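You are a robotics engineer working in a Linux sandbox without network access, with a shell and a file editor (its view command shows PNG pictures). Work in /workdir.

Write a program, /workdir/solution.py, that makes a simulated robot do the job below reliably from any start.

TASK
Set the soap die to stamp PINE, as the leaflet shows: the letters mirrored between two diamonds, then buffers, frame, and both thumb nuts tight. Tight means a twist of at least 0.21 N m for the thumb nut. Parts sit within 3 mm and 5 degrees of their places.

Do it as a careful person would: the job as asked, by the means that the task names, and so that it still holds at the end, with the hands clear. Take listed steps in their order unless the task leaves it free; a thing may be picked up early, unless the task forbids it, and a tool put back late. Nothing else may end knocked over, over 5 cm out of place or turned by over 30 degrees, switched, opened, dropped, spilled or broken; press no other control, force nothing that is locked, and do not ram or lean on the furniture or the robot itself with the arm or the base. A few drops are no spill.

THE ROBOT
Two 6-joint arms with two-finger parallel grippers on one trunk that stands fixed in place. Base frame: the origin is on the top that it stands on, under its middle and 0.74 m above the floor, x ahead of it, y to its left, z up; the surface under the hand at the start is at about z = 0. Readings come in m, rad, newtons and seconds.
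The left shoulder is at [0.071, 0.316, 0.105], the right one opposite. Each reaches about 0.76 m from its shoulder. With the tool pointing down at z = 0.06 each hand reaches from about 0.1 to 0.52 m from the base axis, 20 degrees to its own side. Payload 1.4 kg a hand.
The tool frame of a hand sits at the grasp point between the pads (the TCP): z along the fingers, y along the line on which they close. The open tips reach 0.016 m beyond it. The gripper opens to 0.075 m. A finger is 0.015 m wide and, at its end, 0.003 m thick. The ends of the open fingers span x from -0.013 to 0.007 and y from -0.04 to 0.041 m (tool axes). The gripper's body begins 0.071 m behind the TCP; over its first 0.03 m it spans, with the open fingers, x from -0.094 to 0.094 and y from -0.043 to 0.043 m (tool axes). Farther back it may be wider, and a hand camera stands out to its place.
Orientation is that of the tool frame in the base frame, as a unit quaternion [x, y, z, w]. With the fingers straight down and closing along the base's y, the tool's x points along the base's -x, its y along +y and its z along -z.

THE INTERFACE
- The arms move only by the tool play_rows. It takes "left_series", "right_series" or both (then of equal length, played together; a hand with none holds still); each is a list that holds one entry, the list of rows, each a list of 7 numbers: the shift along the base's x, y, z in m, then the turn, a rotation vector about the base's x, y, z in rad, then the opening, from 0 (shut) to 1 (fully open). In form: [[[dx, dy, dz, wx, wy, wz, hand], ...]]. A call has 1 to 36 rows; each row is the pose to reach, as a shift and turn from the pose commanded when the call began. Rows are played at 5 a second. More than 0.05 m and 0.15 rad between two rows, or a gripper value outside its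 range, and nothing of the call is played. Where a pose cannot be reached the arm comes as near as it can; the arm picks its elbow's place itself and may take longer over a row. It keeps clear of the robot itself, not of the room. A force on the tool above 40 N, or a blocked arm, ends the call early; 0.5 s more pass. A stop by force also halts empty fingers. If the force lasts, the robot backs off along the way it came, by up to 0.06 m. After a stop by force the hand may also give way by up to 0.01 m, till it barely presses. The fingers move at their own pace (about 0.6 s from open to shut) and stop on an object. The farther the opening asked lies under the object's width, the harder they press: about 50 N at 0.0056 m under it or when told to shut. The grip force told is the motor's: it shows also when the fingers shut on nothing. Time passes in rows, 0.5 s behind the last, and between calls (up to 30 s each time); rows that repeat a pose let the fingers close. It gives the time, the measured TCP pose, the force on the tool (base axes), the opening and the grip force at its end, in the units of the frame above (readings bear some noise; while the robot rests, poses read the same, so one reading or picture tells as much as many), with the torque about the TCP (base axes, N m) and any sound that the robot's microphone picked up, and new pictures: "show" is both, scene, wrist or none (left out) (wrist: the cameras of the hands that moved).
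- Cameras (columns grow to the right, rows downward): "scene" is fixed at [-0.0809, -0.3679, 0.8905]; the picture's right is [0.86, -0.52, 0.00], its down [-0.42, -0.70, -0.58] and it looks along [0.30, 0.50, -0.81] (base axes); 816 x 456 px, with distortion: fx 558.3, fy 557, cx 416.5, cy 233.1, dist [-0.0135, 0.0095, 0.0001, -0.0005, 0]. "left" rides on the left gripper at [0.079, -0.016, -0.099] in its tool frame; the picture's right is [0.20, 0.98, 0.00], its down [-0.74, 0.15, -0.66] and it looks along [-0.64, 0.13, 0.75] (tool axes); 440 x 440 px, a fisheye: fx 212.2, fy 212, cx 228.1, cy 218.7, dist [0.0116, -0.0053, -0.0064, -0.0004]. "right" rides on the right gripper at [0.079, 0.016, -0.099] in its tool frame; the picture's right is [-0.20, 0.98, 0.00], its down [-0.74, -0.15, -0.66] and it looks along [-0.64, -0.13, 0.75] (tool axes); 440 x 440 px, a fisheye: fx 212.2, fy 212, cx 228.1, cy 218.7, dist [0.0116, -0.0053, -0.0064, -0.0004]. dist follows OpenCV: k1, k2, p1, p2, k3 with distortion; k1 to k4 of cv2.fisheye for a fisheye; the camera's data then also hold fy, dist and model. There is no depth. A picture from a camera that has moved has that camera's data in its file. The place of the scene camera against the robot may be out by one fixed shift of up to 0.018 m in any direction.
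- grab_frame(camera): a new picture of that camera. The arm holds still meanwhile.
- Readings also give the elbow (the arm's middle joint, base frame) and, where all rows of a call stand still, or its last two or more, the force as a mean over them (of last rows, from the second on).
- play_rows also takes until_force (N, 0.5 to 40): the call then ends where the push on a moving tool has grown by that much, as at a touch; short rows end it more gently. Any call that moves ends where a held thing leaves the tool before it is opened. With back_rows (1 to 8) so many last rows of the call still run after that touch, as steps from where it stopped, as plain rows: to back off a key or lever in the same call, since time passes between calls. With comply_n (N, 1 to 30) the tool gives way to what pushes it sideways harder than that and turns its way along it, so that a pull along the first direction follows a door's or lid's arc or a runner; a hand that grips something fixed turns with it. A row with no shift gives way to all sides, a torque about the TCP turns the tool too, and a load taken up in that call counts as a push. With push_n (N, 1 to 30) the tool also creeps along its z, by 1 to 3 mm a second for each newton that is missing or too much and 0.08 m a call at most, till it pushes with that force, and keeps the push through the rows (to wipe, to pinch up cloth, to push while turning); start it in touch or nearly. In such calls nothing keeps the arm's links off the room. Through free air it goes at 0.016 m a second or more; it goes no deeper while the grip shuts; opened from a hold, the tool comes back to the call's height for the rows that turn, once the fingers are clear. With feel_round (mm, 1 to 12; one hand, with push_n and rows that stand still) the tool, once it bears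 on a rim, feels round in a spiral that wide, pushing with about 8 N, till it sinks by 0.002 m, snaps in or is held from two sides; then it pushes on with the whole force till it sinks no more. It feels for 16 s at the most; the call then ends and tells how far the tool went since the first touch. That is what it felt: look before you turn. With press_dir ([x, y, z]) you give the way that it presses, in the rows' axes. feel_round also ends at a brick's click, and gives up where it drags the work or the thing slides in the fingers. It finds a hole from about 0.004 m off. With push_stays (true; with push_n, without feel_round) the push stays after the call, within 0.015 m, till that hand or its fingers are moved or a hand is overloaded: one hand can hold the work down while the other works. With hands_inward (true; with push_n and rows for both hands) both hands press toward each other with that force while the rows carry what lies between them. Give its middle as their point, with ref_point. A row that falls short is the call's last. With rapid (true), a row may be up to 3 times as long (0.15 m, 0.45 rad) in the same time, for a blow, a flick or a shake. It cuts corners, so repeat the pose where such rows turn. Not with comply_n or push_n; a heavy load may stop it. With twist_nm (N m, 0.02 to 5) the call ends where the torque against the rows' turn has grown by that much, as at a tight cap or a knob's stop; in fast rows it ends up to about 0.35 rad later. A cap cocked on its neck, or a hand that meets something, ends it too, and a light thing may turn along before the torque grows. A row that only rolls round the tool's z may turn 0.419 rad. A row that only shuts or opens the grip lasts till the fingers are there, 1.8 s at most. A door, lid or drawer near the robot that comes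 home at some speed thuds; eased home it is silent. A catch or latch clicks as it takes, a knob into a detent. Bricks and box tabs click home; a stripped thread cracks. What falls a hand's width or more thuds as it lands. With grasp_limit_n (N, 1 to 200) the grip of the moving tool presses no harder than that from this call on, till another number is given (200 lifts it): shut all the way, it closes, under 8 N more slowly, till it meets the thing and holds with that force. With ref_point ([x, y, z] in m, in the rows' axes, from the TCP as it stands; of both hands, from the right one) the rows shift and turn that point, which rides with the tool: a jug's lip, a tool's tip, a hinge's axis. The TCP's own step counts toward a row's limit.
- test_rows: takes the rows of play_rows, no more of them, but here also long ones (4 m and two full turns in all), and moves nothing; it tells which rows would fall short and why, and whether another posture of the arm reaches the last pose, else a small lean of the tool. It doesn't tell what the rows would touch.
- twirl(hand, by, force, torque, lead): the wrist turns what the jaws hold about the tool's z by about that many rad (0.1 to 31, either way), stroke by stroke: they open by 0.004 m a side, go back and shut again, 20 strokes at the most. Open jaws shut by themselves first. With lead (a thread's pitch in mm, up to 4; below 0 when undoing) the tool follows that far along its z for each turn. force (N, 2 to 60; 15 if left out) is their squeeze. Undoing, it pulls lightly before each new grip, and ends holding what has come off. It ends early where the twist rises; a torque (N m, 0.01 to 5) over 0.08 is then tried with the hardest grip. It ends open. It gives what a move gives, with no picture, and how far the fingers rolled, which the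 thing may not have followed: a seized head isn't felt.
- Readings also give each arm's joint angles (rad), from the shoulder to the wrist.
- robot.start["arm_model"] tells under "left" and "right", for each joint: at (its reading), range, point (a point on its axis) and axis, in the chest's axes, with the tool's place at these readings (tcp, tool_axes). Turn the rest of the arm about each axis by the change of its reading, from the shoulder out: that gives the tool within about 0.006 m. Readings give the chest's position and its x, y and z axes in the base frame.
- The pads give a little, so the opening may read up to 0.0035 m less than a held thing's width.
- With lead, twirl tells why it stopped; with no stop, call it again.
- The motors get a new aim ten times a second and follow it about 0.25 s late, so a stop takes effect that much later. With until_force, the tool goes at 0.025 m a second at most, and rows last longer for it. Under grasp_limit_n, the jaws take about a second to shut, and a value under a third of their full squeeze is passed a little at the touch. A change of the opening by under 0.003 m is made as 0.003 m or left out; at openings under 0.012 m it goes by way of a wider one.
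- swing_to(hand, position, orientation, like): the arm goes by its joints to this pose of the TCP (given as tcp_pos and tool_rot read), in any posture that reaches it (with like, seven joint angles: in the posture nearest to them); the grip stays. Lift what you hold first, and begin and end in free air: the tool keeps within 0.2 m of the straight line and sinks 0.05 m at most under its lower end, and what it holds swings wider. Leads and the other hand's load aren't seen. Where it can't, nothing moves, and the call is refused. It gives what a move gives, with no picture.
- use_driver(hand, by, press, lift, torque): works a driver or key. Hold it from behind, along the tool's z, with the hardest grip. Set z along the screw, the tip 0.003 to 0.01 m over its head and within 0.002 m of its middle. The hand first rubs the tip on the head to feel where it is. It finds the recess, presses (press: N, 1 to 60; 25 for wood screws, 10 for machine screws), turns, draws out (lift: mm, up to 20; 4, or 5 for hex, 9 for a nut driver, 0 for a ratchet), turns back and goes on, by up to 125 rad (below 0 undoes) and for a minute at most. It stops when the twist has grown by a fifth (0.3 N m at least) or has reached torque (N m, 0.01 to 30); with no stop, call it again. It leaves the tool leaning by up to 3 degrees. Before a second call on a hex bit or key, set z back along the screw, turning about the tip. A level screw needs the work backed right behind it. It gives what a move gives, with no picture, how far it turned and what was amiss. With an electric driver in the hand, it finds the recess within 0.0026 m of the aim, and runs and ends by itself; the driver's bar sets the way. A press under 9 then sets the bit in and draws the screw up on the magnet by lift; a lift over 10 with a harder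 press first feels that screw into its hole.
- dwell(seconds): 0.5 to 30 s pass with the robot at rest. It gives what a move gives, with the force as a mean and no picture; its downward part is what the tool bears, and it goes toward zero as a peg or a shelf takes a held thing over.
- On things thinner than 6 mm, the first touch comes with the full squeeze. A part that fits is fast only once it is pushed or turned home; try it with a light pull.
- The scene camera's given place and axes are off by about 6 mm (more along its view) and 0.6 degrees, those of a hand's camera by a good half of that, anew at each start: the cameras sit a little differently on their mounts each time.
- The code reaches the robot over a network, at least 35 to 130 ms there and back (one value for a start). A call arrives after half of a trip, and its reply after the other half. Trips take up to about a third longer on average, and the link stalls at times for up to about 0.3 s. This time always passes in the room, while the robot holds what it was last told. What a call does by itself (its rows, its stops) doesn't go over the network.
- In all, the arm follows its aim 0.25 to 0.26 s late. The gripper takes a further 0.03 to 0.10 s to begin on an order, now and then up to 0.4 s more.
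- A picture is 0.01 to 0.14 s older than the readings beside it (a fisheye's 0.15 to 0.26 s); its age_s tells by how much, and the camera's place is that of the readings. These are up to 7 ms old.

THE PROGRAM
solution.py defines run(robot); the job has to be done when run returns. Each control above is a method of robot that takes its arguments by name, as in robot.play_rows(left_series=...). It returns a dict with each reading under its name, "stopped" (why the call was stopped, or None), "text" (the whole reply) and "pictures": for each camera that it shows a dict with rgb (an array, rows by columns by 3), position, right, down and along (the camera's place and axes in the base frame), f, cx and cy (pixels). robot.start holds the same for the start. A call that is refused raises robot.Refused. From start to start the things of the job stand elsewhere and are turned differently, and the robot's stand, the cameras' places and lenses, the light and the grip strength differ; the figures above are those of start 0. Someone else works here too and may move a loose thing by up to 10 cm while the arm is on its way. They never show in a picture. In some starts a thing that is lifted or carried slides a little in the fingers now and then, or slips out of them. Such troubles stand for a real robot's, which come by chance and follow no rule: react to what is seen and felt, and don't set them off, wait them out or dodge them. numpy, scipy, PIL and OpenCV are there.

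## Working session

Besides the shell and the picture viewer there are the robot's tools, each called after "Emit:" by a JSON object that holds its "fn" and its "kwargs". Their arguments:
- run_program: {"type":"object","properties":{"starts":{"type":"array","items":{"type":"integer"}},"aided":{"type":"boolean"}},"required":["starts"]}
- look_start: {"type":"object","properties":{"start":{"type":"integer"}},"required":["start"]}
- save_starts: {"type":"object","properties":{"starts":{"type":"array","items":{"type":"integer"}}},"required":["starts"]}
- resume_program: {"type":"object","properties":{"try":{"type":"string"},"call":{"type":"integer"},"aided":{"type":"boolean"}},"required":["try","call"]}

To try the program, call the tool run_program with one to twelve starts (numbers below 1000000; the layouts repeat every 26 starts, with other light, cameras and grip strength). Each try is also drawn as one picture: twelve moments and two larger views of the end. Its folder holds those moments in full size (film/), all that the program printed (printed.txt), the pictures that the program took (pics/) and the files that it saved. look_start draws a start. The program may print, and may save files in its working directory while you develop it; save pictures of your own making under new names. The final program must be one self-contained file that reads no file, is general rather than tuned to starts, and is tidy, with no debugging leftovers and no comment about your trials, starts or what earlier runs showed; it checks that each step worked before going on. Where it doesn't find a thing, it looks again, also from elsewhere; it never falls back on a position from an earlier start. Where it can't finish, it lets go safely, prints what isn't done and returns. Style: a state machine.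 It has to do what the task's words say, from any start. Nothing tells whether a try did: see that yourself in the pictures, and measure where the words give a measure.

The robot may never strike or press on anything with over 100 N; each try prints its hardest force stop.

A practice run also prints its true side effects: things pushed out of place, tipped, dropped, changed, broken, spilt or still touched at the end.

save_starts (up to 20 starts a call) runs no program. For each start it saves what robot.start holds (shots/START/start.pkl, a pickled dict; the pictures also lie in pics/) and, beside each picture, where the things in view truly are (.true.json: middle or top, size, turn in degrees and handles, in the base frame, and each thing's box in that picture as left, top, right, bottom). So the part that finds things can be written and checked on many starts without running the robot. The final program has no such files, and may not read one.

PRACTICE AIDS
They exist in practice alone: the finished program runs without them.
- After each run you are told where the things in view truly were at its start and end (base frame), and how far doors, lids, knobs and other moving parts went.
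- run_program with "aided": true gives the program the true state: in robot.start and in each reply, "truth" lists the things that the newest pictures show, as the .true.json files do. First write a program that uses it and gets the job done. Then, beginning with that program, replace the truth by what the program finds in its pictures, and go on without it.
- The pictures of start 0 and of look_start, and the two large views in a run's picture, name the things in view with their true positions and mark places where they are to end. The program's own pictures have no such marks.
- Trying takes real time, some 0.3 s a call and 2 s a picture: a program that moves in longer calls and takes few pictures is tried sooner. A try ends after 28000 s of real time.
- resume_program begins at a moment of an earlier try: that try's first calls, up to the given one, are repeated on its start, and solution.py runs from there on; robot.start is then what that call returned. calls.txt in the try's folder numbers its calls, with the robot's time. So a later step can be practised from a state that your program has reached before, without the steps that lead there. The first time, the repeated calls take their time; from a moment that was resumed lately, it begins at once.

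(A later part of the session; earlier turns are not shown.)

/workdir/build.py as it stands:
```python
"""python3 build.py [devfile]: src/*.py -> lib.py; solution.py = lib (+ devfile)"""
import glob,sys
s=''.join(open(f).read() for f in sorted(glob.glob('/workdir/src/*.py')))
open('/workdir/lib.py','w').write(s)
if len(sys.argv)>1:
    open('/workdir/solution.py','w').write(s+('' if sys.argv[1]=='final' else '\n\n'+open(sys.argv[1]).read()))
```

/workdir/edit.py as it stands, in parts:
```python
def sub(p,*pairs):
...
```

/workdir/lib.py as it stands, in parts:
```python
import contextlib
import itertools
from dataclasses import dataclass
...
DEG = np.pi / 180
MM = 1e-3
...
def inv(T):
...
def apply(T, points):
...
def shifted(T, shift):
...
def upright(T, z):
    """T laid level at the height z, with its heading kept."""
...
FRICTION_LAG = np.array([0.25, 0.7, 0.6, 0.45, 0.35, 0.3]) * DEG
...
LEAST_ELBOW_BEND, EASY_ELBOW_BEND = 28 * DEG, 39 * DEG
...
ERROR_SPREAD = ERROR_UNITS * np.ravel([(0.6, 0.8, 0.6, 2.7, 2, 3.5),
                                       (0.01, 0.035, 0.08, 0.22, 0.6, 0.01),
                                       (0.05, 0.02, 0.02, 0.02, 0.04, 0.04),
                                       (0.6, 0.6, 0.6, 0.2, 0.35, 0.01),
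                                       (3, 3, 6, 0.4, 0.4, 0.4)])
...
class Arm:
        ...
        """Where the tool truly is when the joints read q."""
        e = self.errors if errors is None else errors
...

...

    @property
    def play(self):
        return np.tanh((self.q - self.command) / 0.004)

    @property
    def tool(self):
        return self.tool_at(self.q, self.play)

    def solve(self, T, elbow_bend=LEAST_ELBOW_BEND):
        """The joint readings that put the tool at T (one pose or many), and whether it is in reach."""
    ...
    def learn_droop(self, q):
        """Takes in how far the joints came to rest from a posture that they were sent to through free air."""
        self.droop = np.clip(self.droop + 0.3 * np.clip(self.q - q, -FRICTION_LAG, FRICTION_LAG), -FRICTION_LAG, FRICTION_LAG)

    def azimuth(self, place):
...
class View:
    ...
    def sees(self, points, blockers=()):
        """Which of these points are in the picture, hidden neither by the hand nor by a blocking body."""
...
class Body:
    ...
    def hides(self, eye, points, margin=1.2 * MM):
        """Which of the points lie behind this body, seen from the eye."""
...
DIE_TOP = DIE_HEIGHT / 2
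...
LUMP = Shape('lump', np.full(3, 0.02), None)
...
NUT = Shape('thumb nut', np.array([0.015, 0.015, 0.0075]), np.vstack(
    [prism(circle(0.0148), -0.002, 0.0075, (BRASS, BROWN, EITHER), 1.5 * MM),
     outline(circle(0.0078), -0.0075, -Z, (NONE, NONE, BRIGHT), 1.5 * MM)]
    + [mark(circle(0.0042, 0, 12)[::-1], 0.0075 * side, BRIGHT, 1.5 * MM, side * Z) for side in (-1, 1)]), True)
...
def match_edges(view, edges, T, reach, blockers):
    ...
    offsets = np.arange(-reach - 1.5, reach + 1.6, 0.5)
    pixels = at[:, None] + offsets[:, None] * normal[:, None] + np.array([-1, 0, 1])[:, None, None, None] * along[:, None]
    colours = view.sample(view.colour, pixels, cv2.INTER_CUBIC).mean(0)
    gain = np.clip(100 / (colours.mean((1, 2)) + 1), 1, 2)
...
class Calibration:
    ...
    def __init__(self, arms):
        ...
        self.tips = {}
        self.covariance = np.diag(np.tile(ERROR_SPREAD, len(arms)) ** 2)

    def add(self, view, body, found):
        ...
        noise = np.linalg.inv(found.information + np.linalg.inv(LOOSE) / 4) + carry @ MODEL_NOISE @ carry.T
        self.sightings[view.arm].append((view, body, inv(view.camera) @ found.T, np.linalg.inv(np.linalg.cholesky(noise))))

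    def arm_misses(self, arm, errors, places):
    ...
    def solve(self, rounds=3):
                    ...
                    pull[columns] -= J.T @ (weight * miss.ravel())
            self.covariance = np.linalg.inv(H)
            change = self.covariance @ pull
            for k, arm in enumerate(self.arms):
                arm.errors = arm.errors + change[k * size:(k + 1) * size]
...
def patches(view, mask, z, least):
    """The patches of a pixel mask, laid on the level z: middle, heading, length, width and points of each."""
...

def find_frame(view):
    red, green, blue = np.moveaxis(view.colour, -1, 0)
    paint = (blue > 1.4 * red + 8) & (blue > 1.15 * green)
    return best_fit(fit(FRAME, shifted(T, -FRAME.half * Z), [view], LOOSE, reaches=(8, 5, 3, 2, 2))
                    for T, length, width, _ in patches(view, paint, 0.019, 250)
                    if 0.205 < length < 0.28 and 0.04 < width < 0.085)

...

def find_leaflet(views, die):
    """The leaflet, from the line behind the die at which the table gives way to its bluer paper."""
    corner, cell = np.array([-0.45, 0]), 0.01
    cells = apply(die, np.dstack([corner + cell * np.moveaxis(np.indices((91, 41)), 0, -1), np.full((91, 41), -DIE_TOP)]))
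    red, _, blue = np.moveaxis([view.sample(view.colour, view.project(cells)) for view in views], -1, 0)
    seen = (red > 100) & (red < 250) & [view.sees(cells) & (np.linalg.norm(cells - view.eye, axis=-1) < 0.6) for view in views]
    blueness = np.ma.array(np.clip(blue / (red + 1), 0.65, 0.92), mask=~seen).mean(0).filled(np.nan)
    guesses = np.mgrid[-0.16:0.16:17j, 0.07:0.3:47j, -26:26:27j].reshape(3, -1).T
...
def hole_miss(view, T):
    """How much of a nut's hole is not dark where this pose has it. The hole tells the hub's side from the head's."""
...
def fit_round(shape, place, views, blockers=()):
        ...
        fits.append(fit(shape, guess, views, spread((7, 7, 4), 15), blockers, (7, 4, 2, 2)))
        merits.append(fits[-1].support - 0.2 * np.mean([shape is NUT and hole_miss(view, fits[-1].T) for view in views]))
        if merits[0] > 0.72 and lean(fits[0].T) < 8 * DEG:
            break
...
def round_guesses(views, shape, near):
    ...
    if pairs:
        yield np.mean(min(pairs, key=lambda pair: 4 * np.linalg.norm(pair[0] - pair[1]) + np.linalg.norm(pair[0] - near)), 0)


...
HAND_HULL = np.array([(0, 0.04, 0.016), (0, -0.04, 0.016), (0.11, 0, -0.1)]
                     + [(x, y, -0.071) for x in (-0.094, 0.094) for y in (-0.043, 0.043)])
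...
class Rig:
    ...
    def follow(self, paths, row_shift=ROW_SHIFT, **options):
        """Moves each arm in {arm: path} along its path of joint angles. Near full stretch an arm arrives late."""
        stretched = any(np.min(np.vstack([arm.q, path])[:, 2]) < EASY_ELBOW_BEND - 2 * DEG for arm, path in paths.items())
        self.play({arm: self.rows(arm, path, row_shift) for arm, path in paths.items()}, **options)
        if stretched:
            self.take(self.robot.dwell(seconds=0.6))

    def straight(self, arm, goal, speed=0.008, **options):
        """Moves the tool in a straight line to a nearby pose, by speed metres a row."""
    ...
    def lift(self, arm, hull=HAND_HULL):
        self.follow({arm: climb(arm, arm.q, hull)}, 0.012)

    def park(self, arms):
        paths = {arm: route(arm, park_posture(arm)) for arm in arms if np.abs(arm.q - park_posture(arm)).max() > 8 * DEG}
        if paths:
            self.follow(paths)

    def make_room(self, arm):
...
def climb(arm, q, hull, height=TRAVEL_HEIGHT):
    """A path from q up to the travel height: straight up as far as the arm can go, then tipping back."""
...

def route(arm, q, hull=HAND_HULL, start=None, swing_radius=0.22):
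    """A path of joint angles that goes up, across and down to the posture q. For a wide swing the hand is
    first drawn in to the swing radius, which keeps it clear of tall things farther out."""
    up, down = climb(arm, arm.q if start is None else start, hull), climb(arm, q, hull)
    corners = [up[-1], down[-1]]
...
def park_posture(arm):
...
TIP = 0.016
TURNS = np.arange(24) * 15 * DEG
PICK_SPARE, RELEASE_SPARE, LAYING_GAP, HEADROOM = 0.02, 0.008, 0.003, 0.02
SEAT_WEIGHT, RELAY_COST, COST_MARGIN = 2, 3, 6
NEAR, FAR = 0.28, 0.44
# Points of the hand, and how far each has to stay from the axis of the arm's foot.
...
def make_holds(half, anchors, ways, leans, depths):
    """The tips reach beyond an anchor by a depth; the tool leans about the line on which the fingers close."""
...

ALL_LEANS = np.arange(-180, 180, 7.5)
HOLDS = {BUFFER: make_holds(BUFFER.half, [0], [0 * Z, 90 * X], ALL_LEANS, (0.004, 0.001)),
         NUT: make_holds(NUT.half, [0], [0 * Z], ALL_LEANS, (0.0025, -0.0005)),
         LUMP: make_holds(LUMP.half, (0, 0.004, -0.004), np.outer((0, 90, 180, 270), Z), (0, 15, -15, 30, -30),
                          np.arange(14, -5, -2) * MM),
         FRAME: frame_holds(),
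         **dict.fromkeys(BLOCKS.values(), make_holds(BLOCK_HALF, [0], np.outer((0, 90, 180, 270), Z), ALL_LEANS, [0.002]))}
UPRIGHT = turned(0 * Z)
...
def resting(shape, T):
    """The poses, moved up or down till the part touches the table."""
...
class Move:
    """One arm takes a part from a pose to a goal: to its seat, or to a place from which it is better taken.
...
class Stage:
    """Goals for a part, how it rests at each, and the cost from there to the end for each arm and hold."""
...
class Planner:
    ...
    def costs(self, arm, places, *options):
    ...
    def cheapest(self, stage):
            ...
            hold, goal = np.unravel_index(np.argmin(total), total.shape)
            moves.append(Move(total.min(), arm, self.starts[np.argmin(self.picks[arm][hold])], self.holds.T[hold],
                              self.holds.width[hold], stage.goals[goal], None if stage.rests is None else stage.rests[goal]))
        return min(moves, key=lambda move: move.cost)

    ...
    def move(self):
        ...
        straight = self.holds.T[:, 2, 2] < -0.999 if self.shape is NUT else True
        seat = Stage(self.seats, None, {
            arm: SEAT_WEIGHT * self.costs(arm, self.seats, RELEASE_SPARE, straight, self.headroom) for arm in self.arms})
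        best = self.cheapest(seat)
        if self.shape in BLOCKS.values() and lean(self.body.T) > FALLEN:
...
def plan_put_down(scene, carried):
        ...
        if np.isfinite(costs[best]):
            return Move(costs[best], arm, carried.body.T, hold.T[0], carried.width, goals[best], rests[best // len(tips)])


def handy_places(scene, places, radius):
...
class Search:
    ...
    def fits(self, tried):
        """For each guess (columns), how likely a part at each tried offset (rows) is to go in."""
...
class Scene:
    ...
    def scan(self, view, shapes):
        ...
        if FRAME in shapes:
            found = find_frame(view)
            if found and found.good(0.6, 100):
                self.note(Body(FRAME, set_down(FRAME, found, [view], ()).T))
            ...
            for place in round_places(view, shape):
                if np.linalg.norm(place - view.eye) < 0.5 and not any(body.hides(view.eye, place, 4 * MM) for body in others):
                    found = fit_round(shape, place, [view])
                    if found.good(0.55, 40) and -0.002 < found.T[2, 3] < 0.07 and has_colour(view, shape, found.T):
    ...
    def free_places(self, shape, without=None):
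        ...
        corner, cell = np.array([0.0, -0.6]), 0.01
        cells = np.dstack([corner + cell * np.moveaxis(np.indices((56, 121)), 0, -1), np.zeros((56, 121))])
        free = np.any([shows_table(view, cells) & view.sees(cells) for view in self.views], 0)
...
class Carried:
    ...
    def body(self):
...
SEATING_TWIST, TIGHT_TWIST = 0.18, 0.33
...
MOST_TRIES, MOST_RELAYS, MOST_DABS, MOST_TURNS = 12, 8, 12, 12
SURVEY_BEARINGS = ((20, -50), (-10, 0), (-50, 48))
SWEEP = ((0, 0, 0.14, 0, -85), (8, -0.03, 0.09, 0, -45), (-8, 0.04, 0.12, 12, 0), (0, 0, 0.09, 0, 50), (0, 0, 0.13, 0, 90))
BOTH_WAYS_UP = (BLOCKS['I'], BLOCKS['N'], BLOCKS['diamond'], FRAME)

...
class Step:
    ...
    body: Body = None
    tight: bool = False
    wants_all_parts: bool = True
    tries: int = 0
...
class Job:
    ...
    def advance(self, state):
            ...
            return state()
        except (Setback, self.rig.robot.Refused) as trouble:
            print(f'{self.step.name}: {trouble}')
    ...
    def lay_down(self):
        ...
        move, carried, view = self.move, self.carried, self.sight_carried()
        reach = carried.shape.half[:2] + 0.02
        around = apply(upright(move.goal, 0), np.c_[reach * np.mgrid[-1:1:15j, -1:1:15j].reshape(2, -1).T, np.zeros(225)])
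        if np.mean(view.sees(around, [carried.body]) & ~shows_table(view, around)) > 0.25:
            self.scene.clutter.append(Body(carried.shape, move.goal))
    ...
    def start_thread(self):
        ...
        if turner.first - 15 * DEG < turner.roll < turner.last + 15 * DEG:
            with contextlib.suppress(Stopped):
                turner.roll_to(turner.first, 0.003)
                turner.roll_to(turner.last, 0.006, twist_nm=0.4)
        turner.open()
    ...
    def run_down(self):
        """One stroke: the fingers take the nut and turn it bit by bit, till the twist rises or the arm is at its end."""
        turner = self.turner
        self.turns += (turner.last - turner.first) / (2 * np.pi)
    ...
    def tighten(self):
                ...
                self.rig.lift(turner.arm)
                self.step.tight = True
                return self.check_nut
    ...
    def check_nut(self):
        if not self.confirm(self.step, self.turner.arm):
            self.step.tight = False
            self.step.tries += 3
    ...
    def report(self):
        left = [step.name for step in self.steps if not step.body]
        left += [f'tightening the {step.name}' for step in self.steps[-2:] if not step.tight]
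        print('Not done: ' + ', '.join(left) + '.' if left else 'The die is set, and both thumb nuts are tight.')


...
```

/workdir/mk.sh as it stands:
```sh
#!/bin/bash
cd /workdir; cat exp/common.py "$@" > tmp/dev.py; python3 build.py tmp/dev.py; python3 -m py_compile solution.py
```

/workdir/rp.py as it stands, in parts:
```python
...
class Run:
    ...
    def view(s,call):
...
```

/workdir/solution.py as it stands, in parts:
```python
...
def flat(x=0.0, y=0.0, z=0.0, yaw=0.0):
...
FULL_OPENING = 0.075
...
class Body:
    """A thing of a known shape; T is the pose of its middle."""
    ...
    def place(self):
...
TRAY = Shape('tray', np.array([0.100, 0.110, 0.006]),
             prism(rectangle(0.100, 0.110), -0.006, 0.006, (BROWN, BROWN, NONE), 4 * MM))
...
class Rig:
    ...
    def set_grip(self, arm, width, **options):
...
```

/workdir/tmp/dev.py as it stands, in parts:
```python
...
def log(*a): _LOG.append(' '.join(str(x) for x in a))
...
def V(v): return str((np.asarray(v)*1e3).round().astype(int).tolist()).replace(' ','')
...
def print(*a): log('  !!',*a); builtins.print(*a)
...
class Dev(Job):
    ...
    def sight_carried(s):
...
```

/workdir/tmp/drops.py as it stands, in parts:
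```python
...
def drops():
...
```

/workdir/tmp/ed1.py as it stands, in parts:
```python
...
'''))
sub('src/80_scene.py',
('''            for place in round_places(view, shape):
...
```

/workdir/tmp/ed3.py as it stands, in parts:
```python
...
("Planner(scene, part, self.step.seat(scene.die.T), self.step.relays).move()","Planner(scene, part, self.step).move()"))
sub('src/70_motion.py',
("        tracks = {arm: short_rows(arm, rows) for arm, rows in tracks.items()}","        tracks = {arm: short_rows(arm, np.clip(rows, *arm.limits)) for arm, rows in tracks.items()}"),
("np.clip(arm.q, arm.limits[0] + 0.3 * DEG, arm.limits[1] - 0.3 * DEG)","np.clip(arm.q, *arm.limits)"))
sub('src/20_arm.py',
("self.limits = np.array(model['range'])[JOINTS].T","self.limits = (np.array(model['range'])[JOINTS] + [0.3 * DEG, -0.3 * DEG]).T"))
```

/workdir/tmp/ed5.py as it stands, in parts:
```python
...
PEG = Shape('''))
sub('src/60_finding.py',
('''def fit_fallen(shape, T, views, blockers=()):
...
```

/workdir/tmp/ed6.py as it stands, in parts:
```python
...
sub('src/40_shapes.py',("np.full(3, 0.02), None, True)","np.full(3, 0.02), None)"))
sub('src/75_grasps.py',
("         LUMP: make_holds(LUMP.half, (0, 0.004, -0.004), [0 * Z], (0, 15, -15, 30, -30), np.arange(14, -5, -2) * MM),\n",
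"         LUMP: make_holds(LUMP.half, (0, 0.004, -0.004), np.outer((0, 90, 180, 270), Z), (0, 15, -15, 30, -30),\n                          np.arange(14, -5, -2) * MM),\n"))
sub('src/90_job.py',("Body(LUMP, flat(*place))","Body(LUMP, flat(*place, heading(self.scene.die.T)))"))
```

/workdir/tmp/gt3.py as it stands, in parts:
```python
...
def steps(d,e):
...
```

```bash
cd /workdir && cat > tmp/ed10.py <<'E'
from edit import sub
sub('src/10_geometry.py',("import contextlib\n",'''"""Sets the soap die to stamp PINE: letters and diamonds, buffers, frame, and both thumb nuts tight.

Things are found by fitting the edges of their shapes to the pictures of the hand cameras. Pictures of the
large things also tell how each arm is off its readings. Each part is then picked up, if need be set down to
be taken in a better way, and dabbed at its seat till it sinks in. The class Job at the end is the state
machine that does and checks these steps; all that comes before it are its means.

Lengths are in metres and angles in radians, unless a name says otherwise. T is a 4x4 pose, q a set of joint
angles, and a step is a shift followed by a rotation vector.
"""

import contextlib
'''))
sub('src/20_arm.py',("""        self.droop = np.clip(self.droop + 0.3 * np.clip(self.q - q, -FRICTION_LAG, FRICTION_LAG), -FRICTION_LAG, FRICTION_LAG)
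""","""        miss = np.clip(self.q - q, -FRICTION_LAG, FRICTION_LAG)
        self.droop = np.clip(self.droop + 0.3 * miss, -FRICTION_LAG, FRICTION_LAG)
"""))
sub('src/45_fit.py',("""    pixels = at[:, None] + offsets[:, None] * normal[:, None] + np.array([-1, 0, 1])[:, None, None, None] * along[:, None]
""","""    across = at[:, None] + offsets[:, None] * normal[:, None]
    pixels = np.array([across + side * along[:, None] for side in (-1, 0, 1)])
"""))
sub('src/50_calibration.py',("""        self.covariance = np.diag(np.tile(ERROR_SPREAD, len(arms)) ** 2)
""",""),("""        self.sightings[view.arm].append((view, body, inv(view.camera) @ found.T, np.linalg.inv(np.linalg.cholesky(noise))))
""","""        weight = np.linalg.inv(np.linalg.cholesky(noise))
        self.sightings[view.arm].append((view, body, inv(view.camera) @ found.T, weight))
"""),("""            self.covariance = np.linalg.inv(H)
            change = self.covariance @ pull
""","""            change = np.linalg.solve(H, pull)
"""))
sub('src/60_finding.py',("""def find_frame(view):
""","""def find_frame(view, levels=(0.019,)):
    \"\"\"The frame, from its blue paint, which is looked for at about these heights.\"\"\"
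"""),("""                    for T, length, width, _ in patches(view, paint, 0.019, 250)
""","""                    for z in levels for T, length, width, _ in patches(view, paint, z, 250)
"""),("""    cells = apply(die, np.dstack([corner + cell * np.moveaxis(np.indices((91, 41)), 0, -1), np.full((91, 41), -DIE_TOP)]))
""","""    cells = apply(die, cell_grid(corner, cell, (91, 41), -DIE_TOP))
"""),("""    seen = (red > 100) & (red < 250) & [view.sees(cells) & (np.linalg.norm(cells - view.eye, axis=-1) < 0.6) for view in views]
""","""    near = [view.sees(cells) & (np.linalg.norm(cells - view.eye, axis=-1) < 0.6) for view in views]
    seen = (red > 100) & (red < 250) & near
"""),("""def find_leaflet(views, die):
""","""def cell_grid(corner, cell, counts, z):
    return np.dstack([corner + cell * np.moveaxis(np.indices(counts), 0, -1), np.full(counts, z)])


def find_leaflet(views, die):
"""),("""        merits.append(fits[-1].support - 0.2 * np.mean([shape is NUT and hole_miss(view, fits[-1].T) for view in views]))
""","""        miss = np.mean([hole_miss(view, fits[-1].T) for view in views]) if shape is NUT else 0
        merits.append(fits[-1].support - 0.2 * miss)
"""),("""        yield np.mean(min(pairs, key=lambda pair: 4 * np.linalg.norm(pair[0] - pair[1]) + np.linalg.norm(pair[0] - near)), 0)
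""","""        misses = [4 * np.linalg.norm(first - second) + np.linalg.norm(first - near) for first, second in pairs]
        yield np.mean(pairs[np.argmin(misses)], 0)
"""))
sub('src/70_motion.py',("""        stretched = any(np.min(np.vstack([arm.q, path])[:, 2]) < EASY_ELBOW_BEND - 2 * DEG for arm, path in paths.items())
""","""        least_bend = min(np.vstack([arm.q, path])[:, 2].min() for arm, path in paths.items())
"""),("        if stretched:\n","        if least_bend < EASY_ELBOW_BEND - 2 * DEG:\n"),
("""        paths = {arm: route(arm, park_posture(arm)) for arm in arms if np.abs(arm.q - park_posture(arm)).max() > 8 * DEG}
        if paths:
            self.follow(paths)
""","""        astray = [arm for arm in arms if np.abs(arm.q - park_posture(arm)).max() > 8 * DEG]
        if astray:
            self.follow({arm: route(arm, park_posture(arm)) for arm in astray})
"""),("hull=HAND_HULL, start=None, swing_radius","hull=HAND_HULL, swing_radius"),("climb(arm, arm.q if start is None else start, hull)","climb(arm, arm.q, hull)"))
sub('src/75_grasps.py',("""ALL_LEANS = np.arange(-180, 180, 7.5)
""","""def nut_holds():
    \"\"\"From the hub's side the fingers only just reach the head, so there they go a little farther across it.\"\"\"
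    holds = make_holds(NUT.half, [0], [0 * Z], ALL_LEANS, (0.0025, -0.0005))
    across, _, along = holds.T[:, :3, 2].T
    holds.T = shifted(holds.T, np.outer(0.008 * across * along.clip(0), X))
    return holds


"""),("""RELAY_COST, COST_MARGIN = 2, 3, 6
""","""RELAY_COST, COST_MARGIN = 2, 3, 6
"""),("""TURNS = np.arange(24) * 15 * DEG
""","""TURNS = np.arange(24) * 15 * DEG
ALL_LEANS, QUARTER_TURNS = np.arange(-180, 180, 7.5), np.outer((0, 90, 180, 270), Z)
"""),("         NUT: make_holds(NUT.half, [0], [0 * Z], ALL_LEANS, (0.0025, -0.0005)),\n","         NUT: nut_holds(),\n"),
("""make_holds(LUMP.half, (0, 0.004, -0.004), np.outer((0, 90, 180, 270), Z), (0, 15, -15, 30, -30),
""","""make_holds(LUMP.half, (0, 0.004, -0.004), QUARTER_TURNS, (0, 15, -15, 30, -30),
"""),("[0], np.outer((0, 90, 180, 270), Z), ALL_LEANS, [0.002]","[0], QUARTER_TURNS, ALL_LEANS, [0.002]"),
("""            moves.append(Move(total.min(), arm, self.starts[np.argmin(self.picks[arm][hold])], self.holds.T[hold],
                              self.holds.width[hold], stage.goals[goal], None if stage.rests is None else stage.rests[goal]))
""","""            rest = None if stage.rests is None else stage.rests[goal]
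            moves.append(Move(total.min(), arm, self.starts[np.argmin(self.picks[arm][hold])], self.holds.T[hold],
                              self.holds.width[hold], stage.goals[goal], rest))
"""),("""        seat = Stage(self.seats, None, {
            arm: SEAT_WEIGHT * self.costs(arm, self.seats, RELEASE_SPARE, straight, self.headroom) for arm in self.arms})
""","""        costs = {arm: self.costs(arm, self.seats, RELEASE_SPARE, straight, self.headroom) for arm in self.arms}
        seat = Stage(self.seats, None, {arm: SEAT_WEIGHT * cost for arm, cost in costs.items()})
"""),("""            return Move(costs[best], arm, carried.body.T, hold.T[0], carried.width, goals[best], rests[best // len(tips)])
""","""            return Move(costs[best], arm, carried.body.T, hold.T[0], carried.width, goals[best],
                        rests[best // len(tips)])
"""))
sub('src/80_scene.py',("""                if np.linalg.norm(place - view.eye) < 0.5 and not any(body.hides(view.eye, place, 4 * MM) for body in others):
""","""                hidden = any(body.hides(view.eye, place, 4 * MM) for body in others)
                if np.linalg.norm(place - view.eye) < 0.5 and not hidden:
"""),("found = find_frame(view)\n","found = find_frame(view, (0.019, 0.038, 0.057))\n"),
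("cells = np.dstack([corner + cell * np.moveaxis(np.indices((56, 121)), 0, -1), np.zeros((56, 121))])","cells = cell_grid(corner, cell, (56, 121), 0.0)"))
sub('src/90_job.py',("""SURVEY_BEARINGS = ((20, -50), (-10, 0), (-50, 48))
SWEEP = ((0, 0, 0.14, 0, -85), (8, -0.03, 0.09, 0, -45), (-8, 0.04, 0.12, 12, 0), (0, 0, 0.09, 0, 50), (0, 0, 0.13, 0, 90))
""","""# The bearings of both arms for the overviews, and the postures over a landmark: turn, out, height, tilt and roll.
SURVEY_BEARINGS = ((20, -50), (-10, 0), (-50, 48))
SWEEP = ((0, 0, 0.14, 0, -85), (8, -0.03, 0.09, 0, -45), (-8, 0.04, 0.12, 12, 0),
         (0, 0, 0.09, 0, 50), (0, 0, 0.13, 0, 90))
"""),("""    tight: bool = False
""","""    twist: float = 0.0
"""),("""    @property
    def rim(self):
""","""    @property
    def tight(self):
        return self.twist > TIGHT_TWIST

    @property
    def rim(self):
"""),("self.step.tight = True","self.step.twist = min(twists[-2:])"),("self.step.tight = False","self.step.twist = 0.0"),
("except (Setback, self.rig.robot.Refused) as trouble","except (Setback, ValueError, self.rig.robot.Refused) as trouble"),
("""        reach = carried.shape.half[:2] + 0.02
        around = apply(upright(move.goal, 0), np.c_[reach * np.mgrid[-1:1:15j, -1:1:15j].reshape(2, -1).T, np.zeros(225)])
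""","""        square = np.mgrid[-1:1:15j, -1:1:15j, 0:1].reshape(3, -1).T
        around = apply(upright(move.goal, 0), (carried.shape.half + 0.02) * square)
"""),("""        \"\"\"One stroke: the fingers take the nut and turn it bit by bit, till the twist rises or the arm is at its end.\"\"\"
""","""        \"\"\"One stroke: the fingers take the nut and turn it bit by bit, till the twist rises or the roll ends.\"\"\"
"""),("""            with contextlib.suppress(Stopped):
                self.rig.straight(arm, shifted(arm.tool, resting(body.shape, body.T)[:3, 3] - body.place), 0.004, until_force=8)
""","""            down = resting(body.shape, body.T)[:3, 3] - body.place
            with contextlib.suppress(Stopped):
                self.rig.straight(arm, shifted(arm.tool, down), 0.004, until_force=8)
"""),("""        left = [step.name for step in self.steps if not step.body]
        left += [f'tightening the {step.name}' for step in self.steps[-2:] if not step.tight]
        print('Not done: ' + ', '.join(left) + '.' if left else 'The die is set, and both thumb nuts are tight.')
""","""        nuts = self.steps[-2:]
        left = [step.name for step in self.steps if not step.body]
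        left += [f'tightening the {nut.name}' for nut in nuts if not nut.tight]
        if left:
            print(f'Not done: {", ".join(left)}.')
        else:
            print(f'The die is set; the thumb nuts are tightened with {nuts[0].twist:.2f} and {nuts[1].twist:.2f} N m.')
"""))
E
./py tmp/ed10.py && python3 build.py && awk 'length>120{print FILENAME":"FNR": "length}' src/*.py; cat > tmp/t_h.py <<'E'
from lib import *
h=HOLDS[NUT]
for T in h.T[::2][[0,2,5,6,12,24,36,43]]: print(np.round(T[:3,2],2),np.round((T[:3,3]+TIP*T[:3,2])*1e3,1))
E
./py tmp/t_h.py; ./py tmp/f1.py; cat exp/dev.py | head -120 | cut -c1-200
```

```text
[0. 0. 1.] [0.  0.  2.5]
[0.26 0.   0.97] [2.6 0.  2.4]
[0.61 0.   0.79] [5.4 0.  2. ]
[0.71 0.   0.71] [5.8 0.  1.8]
[ 1.  0. -0.] [ 2.5  0.  -0. ]
[ 0.  0. -1.] [ 0.   0.  -2.5]
[-1.  0. -0.] [-2.5  0.  -0. ]
[-0.61  0.    0.79] [-5.4  0.   2. ]
028_start52 left RELAY cost 37.8 w 0.0105 hold [-2,22,17] [245,157,3]->[220,160,6] tilt 0->0 tool tilt 8 8 2.1s
028_start52 left final cost 1.7 w 0.054 hold [0,0,14] [220,160,3]->[320,150,35] tilt 0->0 tool tilt 0 0 0.7s
028_start66 right RELAY cost 36.7 w 0.0105 hold [0,-22,14] [413,-70,3]->[300,-220,6] tilt 0->0 tool tilt 0 0 2.5s
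028_start66 right final cost 1.9 w 0.054 hold [0,0,14] [300,-220,3]->[369,-126,35] tilt 0->0 tool tilt 0 0 0.7s
028_start76 right RELAY cost 41.2 w 0.0105 hold [2,-22,14] [223,-137,21]->[160,80,6] tilt 38->0 tool tilt 39 8 8.2s
028_start76 left final cost 1.4 w 0.054 hold [0,0,14] [160,80,3]->[320,149,35] tilt 0->0 tool tilt 0 0 0.6s
def F(f): return f"{f.support:.2f}/{f.count}"
def V(v): return str((np.asarray(v)*1e3).round().astype(int).tolist()).replace(' ','')
def S(step): return ' '.join('%.1f'%x for x in np.asarray(step)*[1e3,1e3,1e3,1/DEG,1/DEG,1/DEG])
def print(*a): log('  !!',*a); builtins.print(*a)
_FITS=[]; _TW=[]; _fit=fit; _nudge=Turner.nudge; _hang=Carried.hangs_lower
def fit(shape,guess,*a,**k):
    f=_fit(shape,guess,*a,**k); _FITS.append((f,step_to(guess,f.T))); del _FITS[:-20]; return f
def nudge(s,angle,press=0.0):
    t=_nudge(s,angle,press); _TW.append(round(t,2)); return t
def hang(s,d): log('   felt %.1f'%(d*1e3)); _hang(s,d)
Turner.nudge=nudge; Carried.hangs_lower=hang
def LF(): return F(_FITS[-1][0])+' off '+S(_FITS[-1][1]) if _FITS else ''
def rel_truth(s,c):
    t=truth_of(s.rec,key_of(c.shape),c.body.place)
    return 'tz %.0f tilt %s'%(t[0][0][2]-c.body.place[2]*1e3,t[0][2]) if t else ''
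class Dev(Job):
    def after(s,name,nxt=None):
        m=s.move; x=''
        if nxt in('recover','report') and name not in('finish',): name+=' FAILED'; x=LF()
        if name in('choose','locate','carry','insert','press_home','accept','survey','learn_arms','feel_height'): return
        if name=='run_down':
            x=f'max {max(_TW,default=0):.2f} {_TW[-4:]}'; _TW.clear()
            if nxt=='run_down': return
        if name.startswith('examine') and 'FAILED' not in name: return
        if name=='search': x=[V(b.place) for b in s.candidates()]
        if name=='plan' and nxt=='reach': x=f"{s.part.shape.name} w{m.width*1e3:.0f} {m.arm.side} {'final' if m.final else 'RELAY'} cost {m.cost:.1f} lean {np.arctan2(-m.hold[0,2],-m.hold[2,2])/DEG:.0
        if name=='reach': x=f"{S(step_to(s.part.T@m.hold,m.arm.tool))} {F(_FITS[-1][0])} moved {S(step_to(m.start,s.part.T))}"
        if name=='grasp': x=f"held {S(step_to(inv(m.hold),s.carried.T))} {F(_FITS[-1][0])} open {m.arm.opening} F {s.rig.reply[m.arm.side+'_grasp_force']}"
        if name=='aim': x=f"miss {S(step_to(s.target,m.arm.tool))}"
        if name=='lay_down': x=f"{truth_of(s.rec,key_of(s.step.shape),s.clue[:3,3])}"
        if name in('check','check_nut'): x=f"{LF()} {truth_of(s.rec,key_of(s.step.shape),s.step.seat(s.scene.die.T)[:3,3])}"
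        if name=='reach_nut': x=f"{s.turner.arm.side} {s.turner.first/DEG:.0f}..{s.turner.last/DEG:.0f} r {s.turner.arm.radius(s.step.body.place):.3f}"
        if name=='tighten': x=f"turns {s.turns:.1f} {_TW}".replace('0.','.'); _TW.clear()
        if name=='take_stock': x=' '.join(b.shape.name[:3]+V(b.place) for b in [s.scene.die]+s.scene.loose)
        log(s.rec.n,'%.0fs'%s.rig.reply['time_s'],s.step.name[:9],name,x)
    def judge(s,shape,f):
        log(s.rec.n,'%.0fs'%s.rig.reply['time_s'],s.step.name[:9],'examine',shape.name,f"{V(f.T[:3,3])} lean {lean(f.T)/DEG:.0f} {F(f)} {truth_of(s.rec,key_of(s.step.shape),f.T[:3,3])}" if f else f'NO
        return Job.judge(s,shape,f)
    def dab(s,aim,above):
        o=Job.dab(s,aim,above); log('   dab',S(step_to(s.target,s.move.arm.tool)),'rim',round(s.step.rim*1e3),'Fz',s.rig.reply[s.move.arm.side+'_ft_force'][2]); return o
    def sight_carried(s):
        c=s.carried; g=c.gripped; v=Job.sight_carried(s); ref=inv(s.move.hold); a=_FITS[-7][0]; b=max((f for f,_ in _FITS[-6:]),key=lambda f:f.support)
        log('     held',s.rec.n,S(step_to(ref,c.T)),F(a),'| slid',S(step_to(ref,inv(v.tool)@b.T)),F(b),'ADOPTED' if c.gripped is not g else '',rel_truth(s,c))
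        return v
class Exp(Dev): pass
def run(robot): drive(Exp,robot)
```

```bash
cd /workdir && cat > exp/e24.py <<'E'
class Exp(Dev):
    """no blocks, no tightening; frame falls over the die, nuts fall several times"""
    def take_stock(s):
        nxt=Dev.take_stock(s); sc=s.scene; s.rng=np.random.default_rng(int(abs(sc.marks[TRAY].place[0])*1e6)+1)
        for st in s.steps[:6]: st.body=Body(st.shape,flat(z=-1))
        s.to_tighten=[]; s.drops={8:1,9:2,10:3}
        return nxt
    def carry(s):
        k=s.steps.index(s.step)
        if s.drops.get(k) and s.move.final:
            s.drops[k]-=1; arm=s.carried.arm; c=s.carried; s.sight_carried(); s.step.tries=0; s.step.relays=0
            above=shifted(s.move.goal,s.step.rim*Z+np.r_[s.rng.normal(0,.004 if k==8 else .012,2),0])@inv(c.T)
            path=route(arm,climb(arm,arm.solve(above)[0],c.hull)[-1],c.hull); s.rig.follow({arm:path})
            s.rig.set_grip(arm,FULL_OPENING); s.rig.robot.dwell(seconds=1); log('DROP',s.step.name,V(c.body.place))
        return Dev.carry(s)
E
./mk.sh exp/dev.py exp/e24.py
```

```text
(no output)
```

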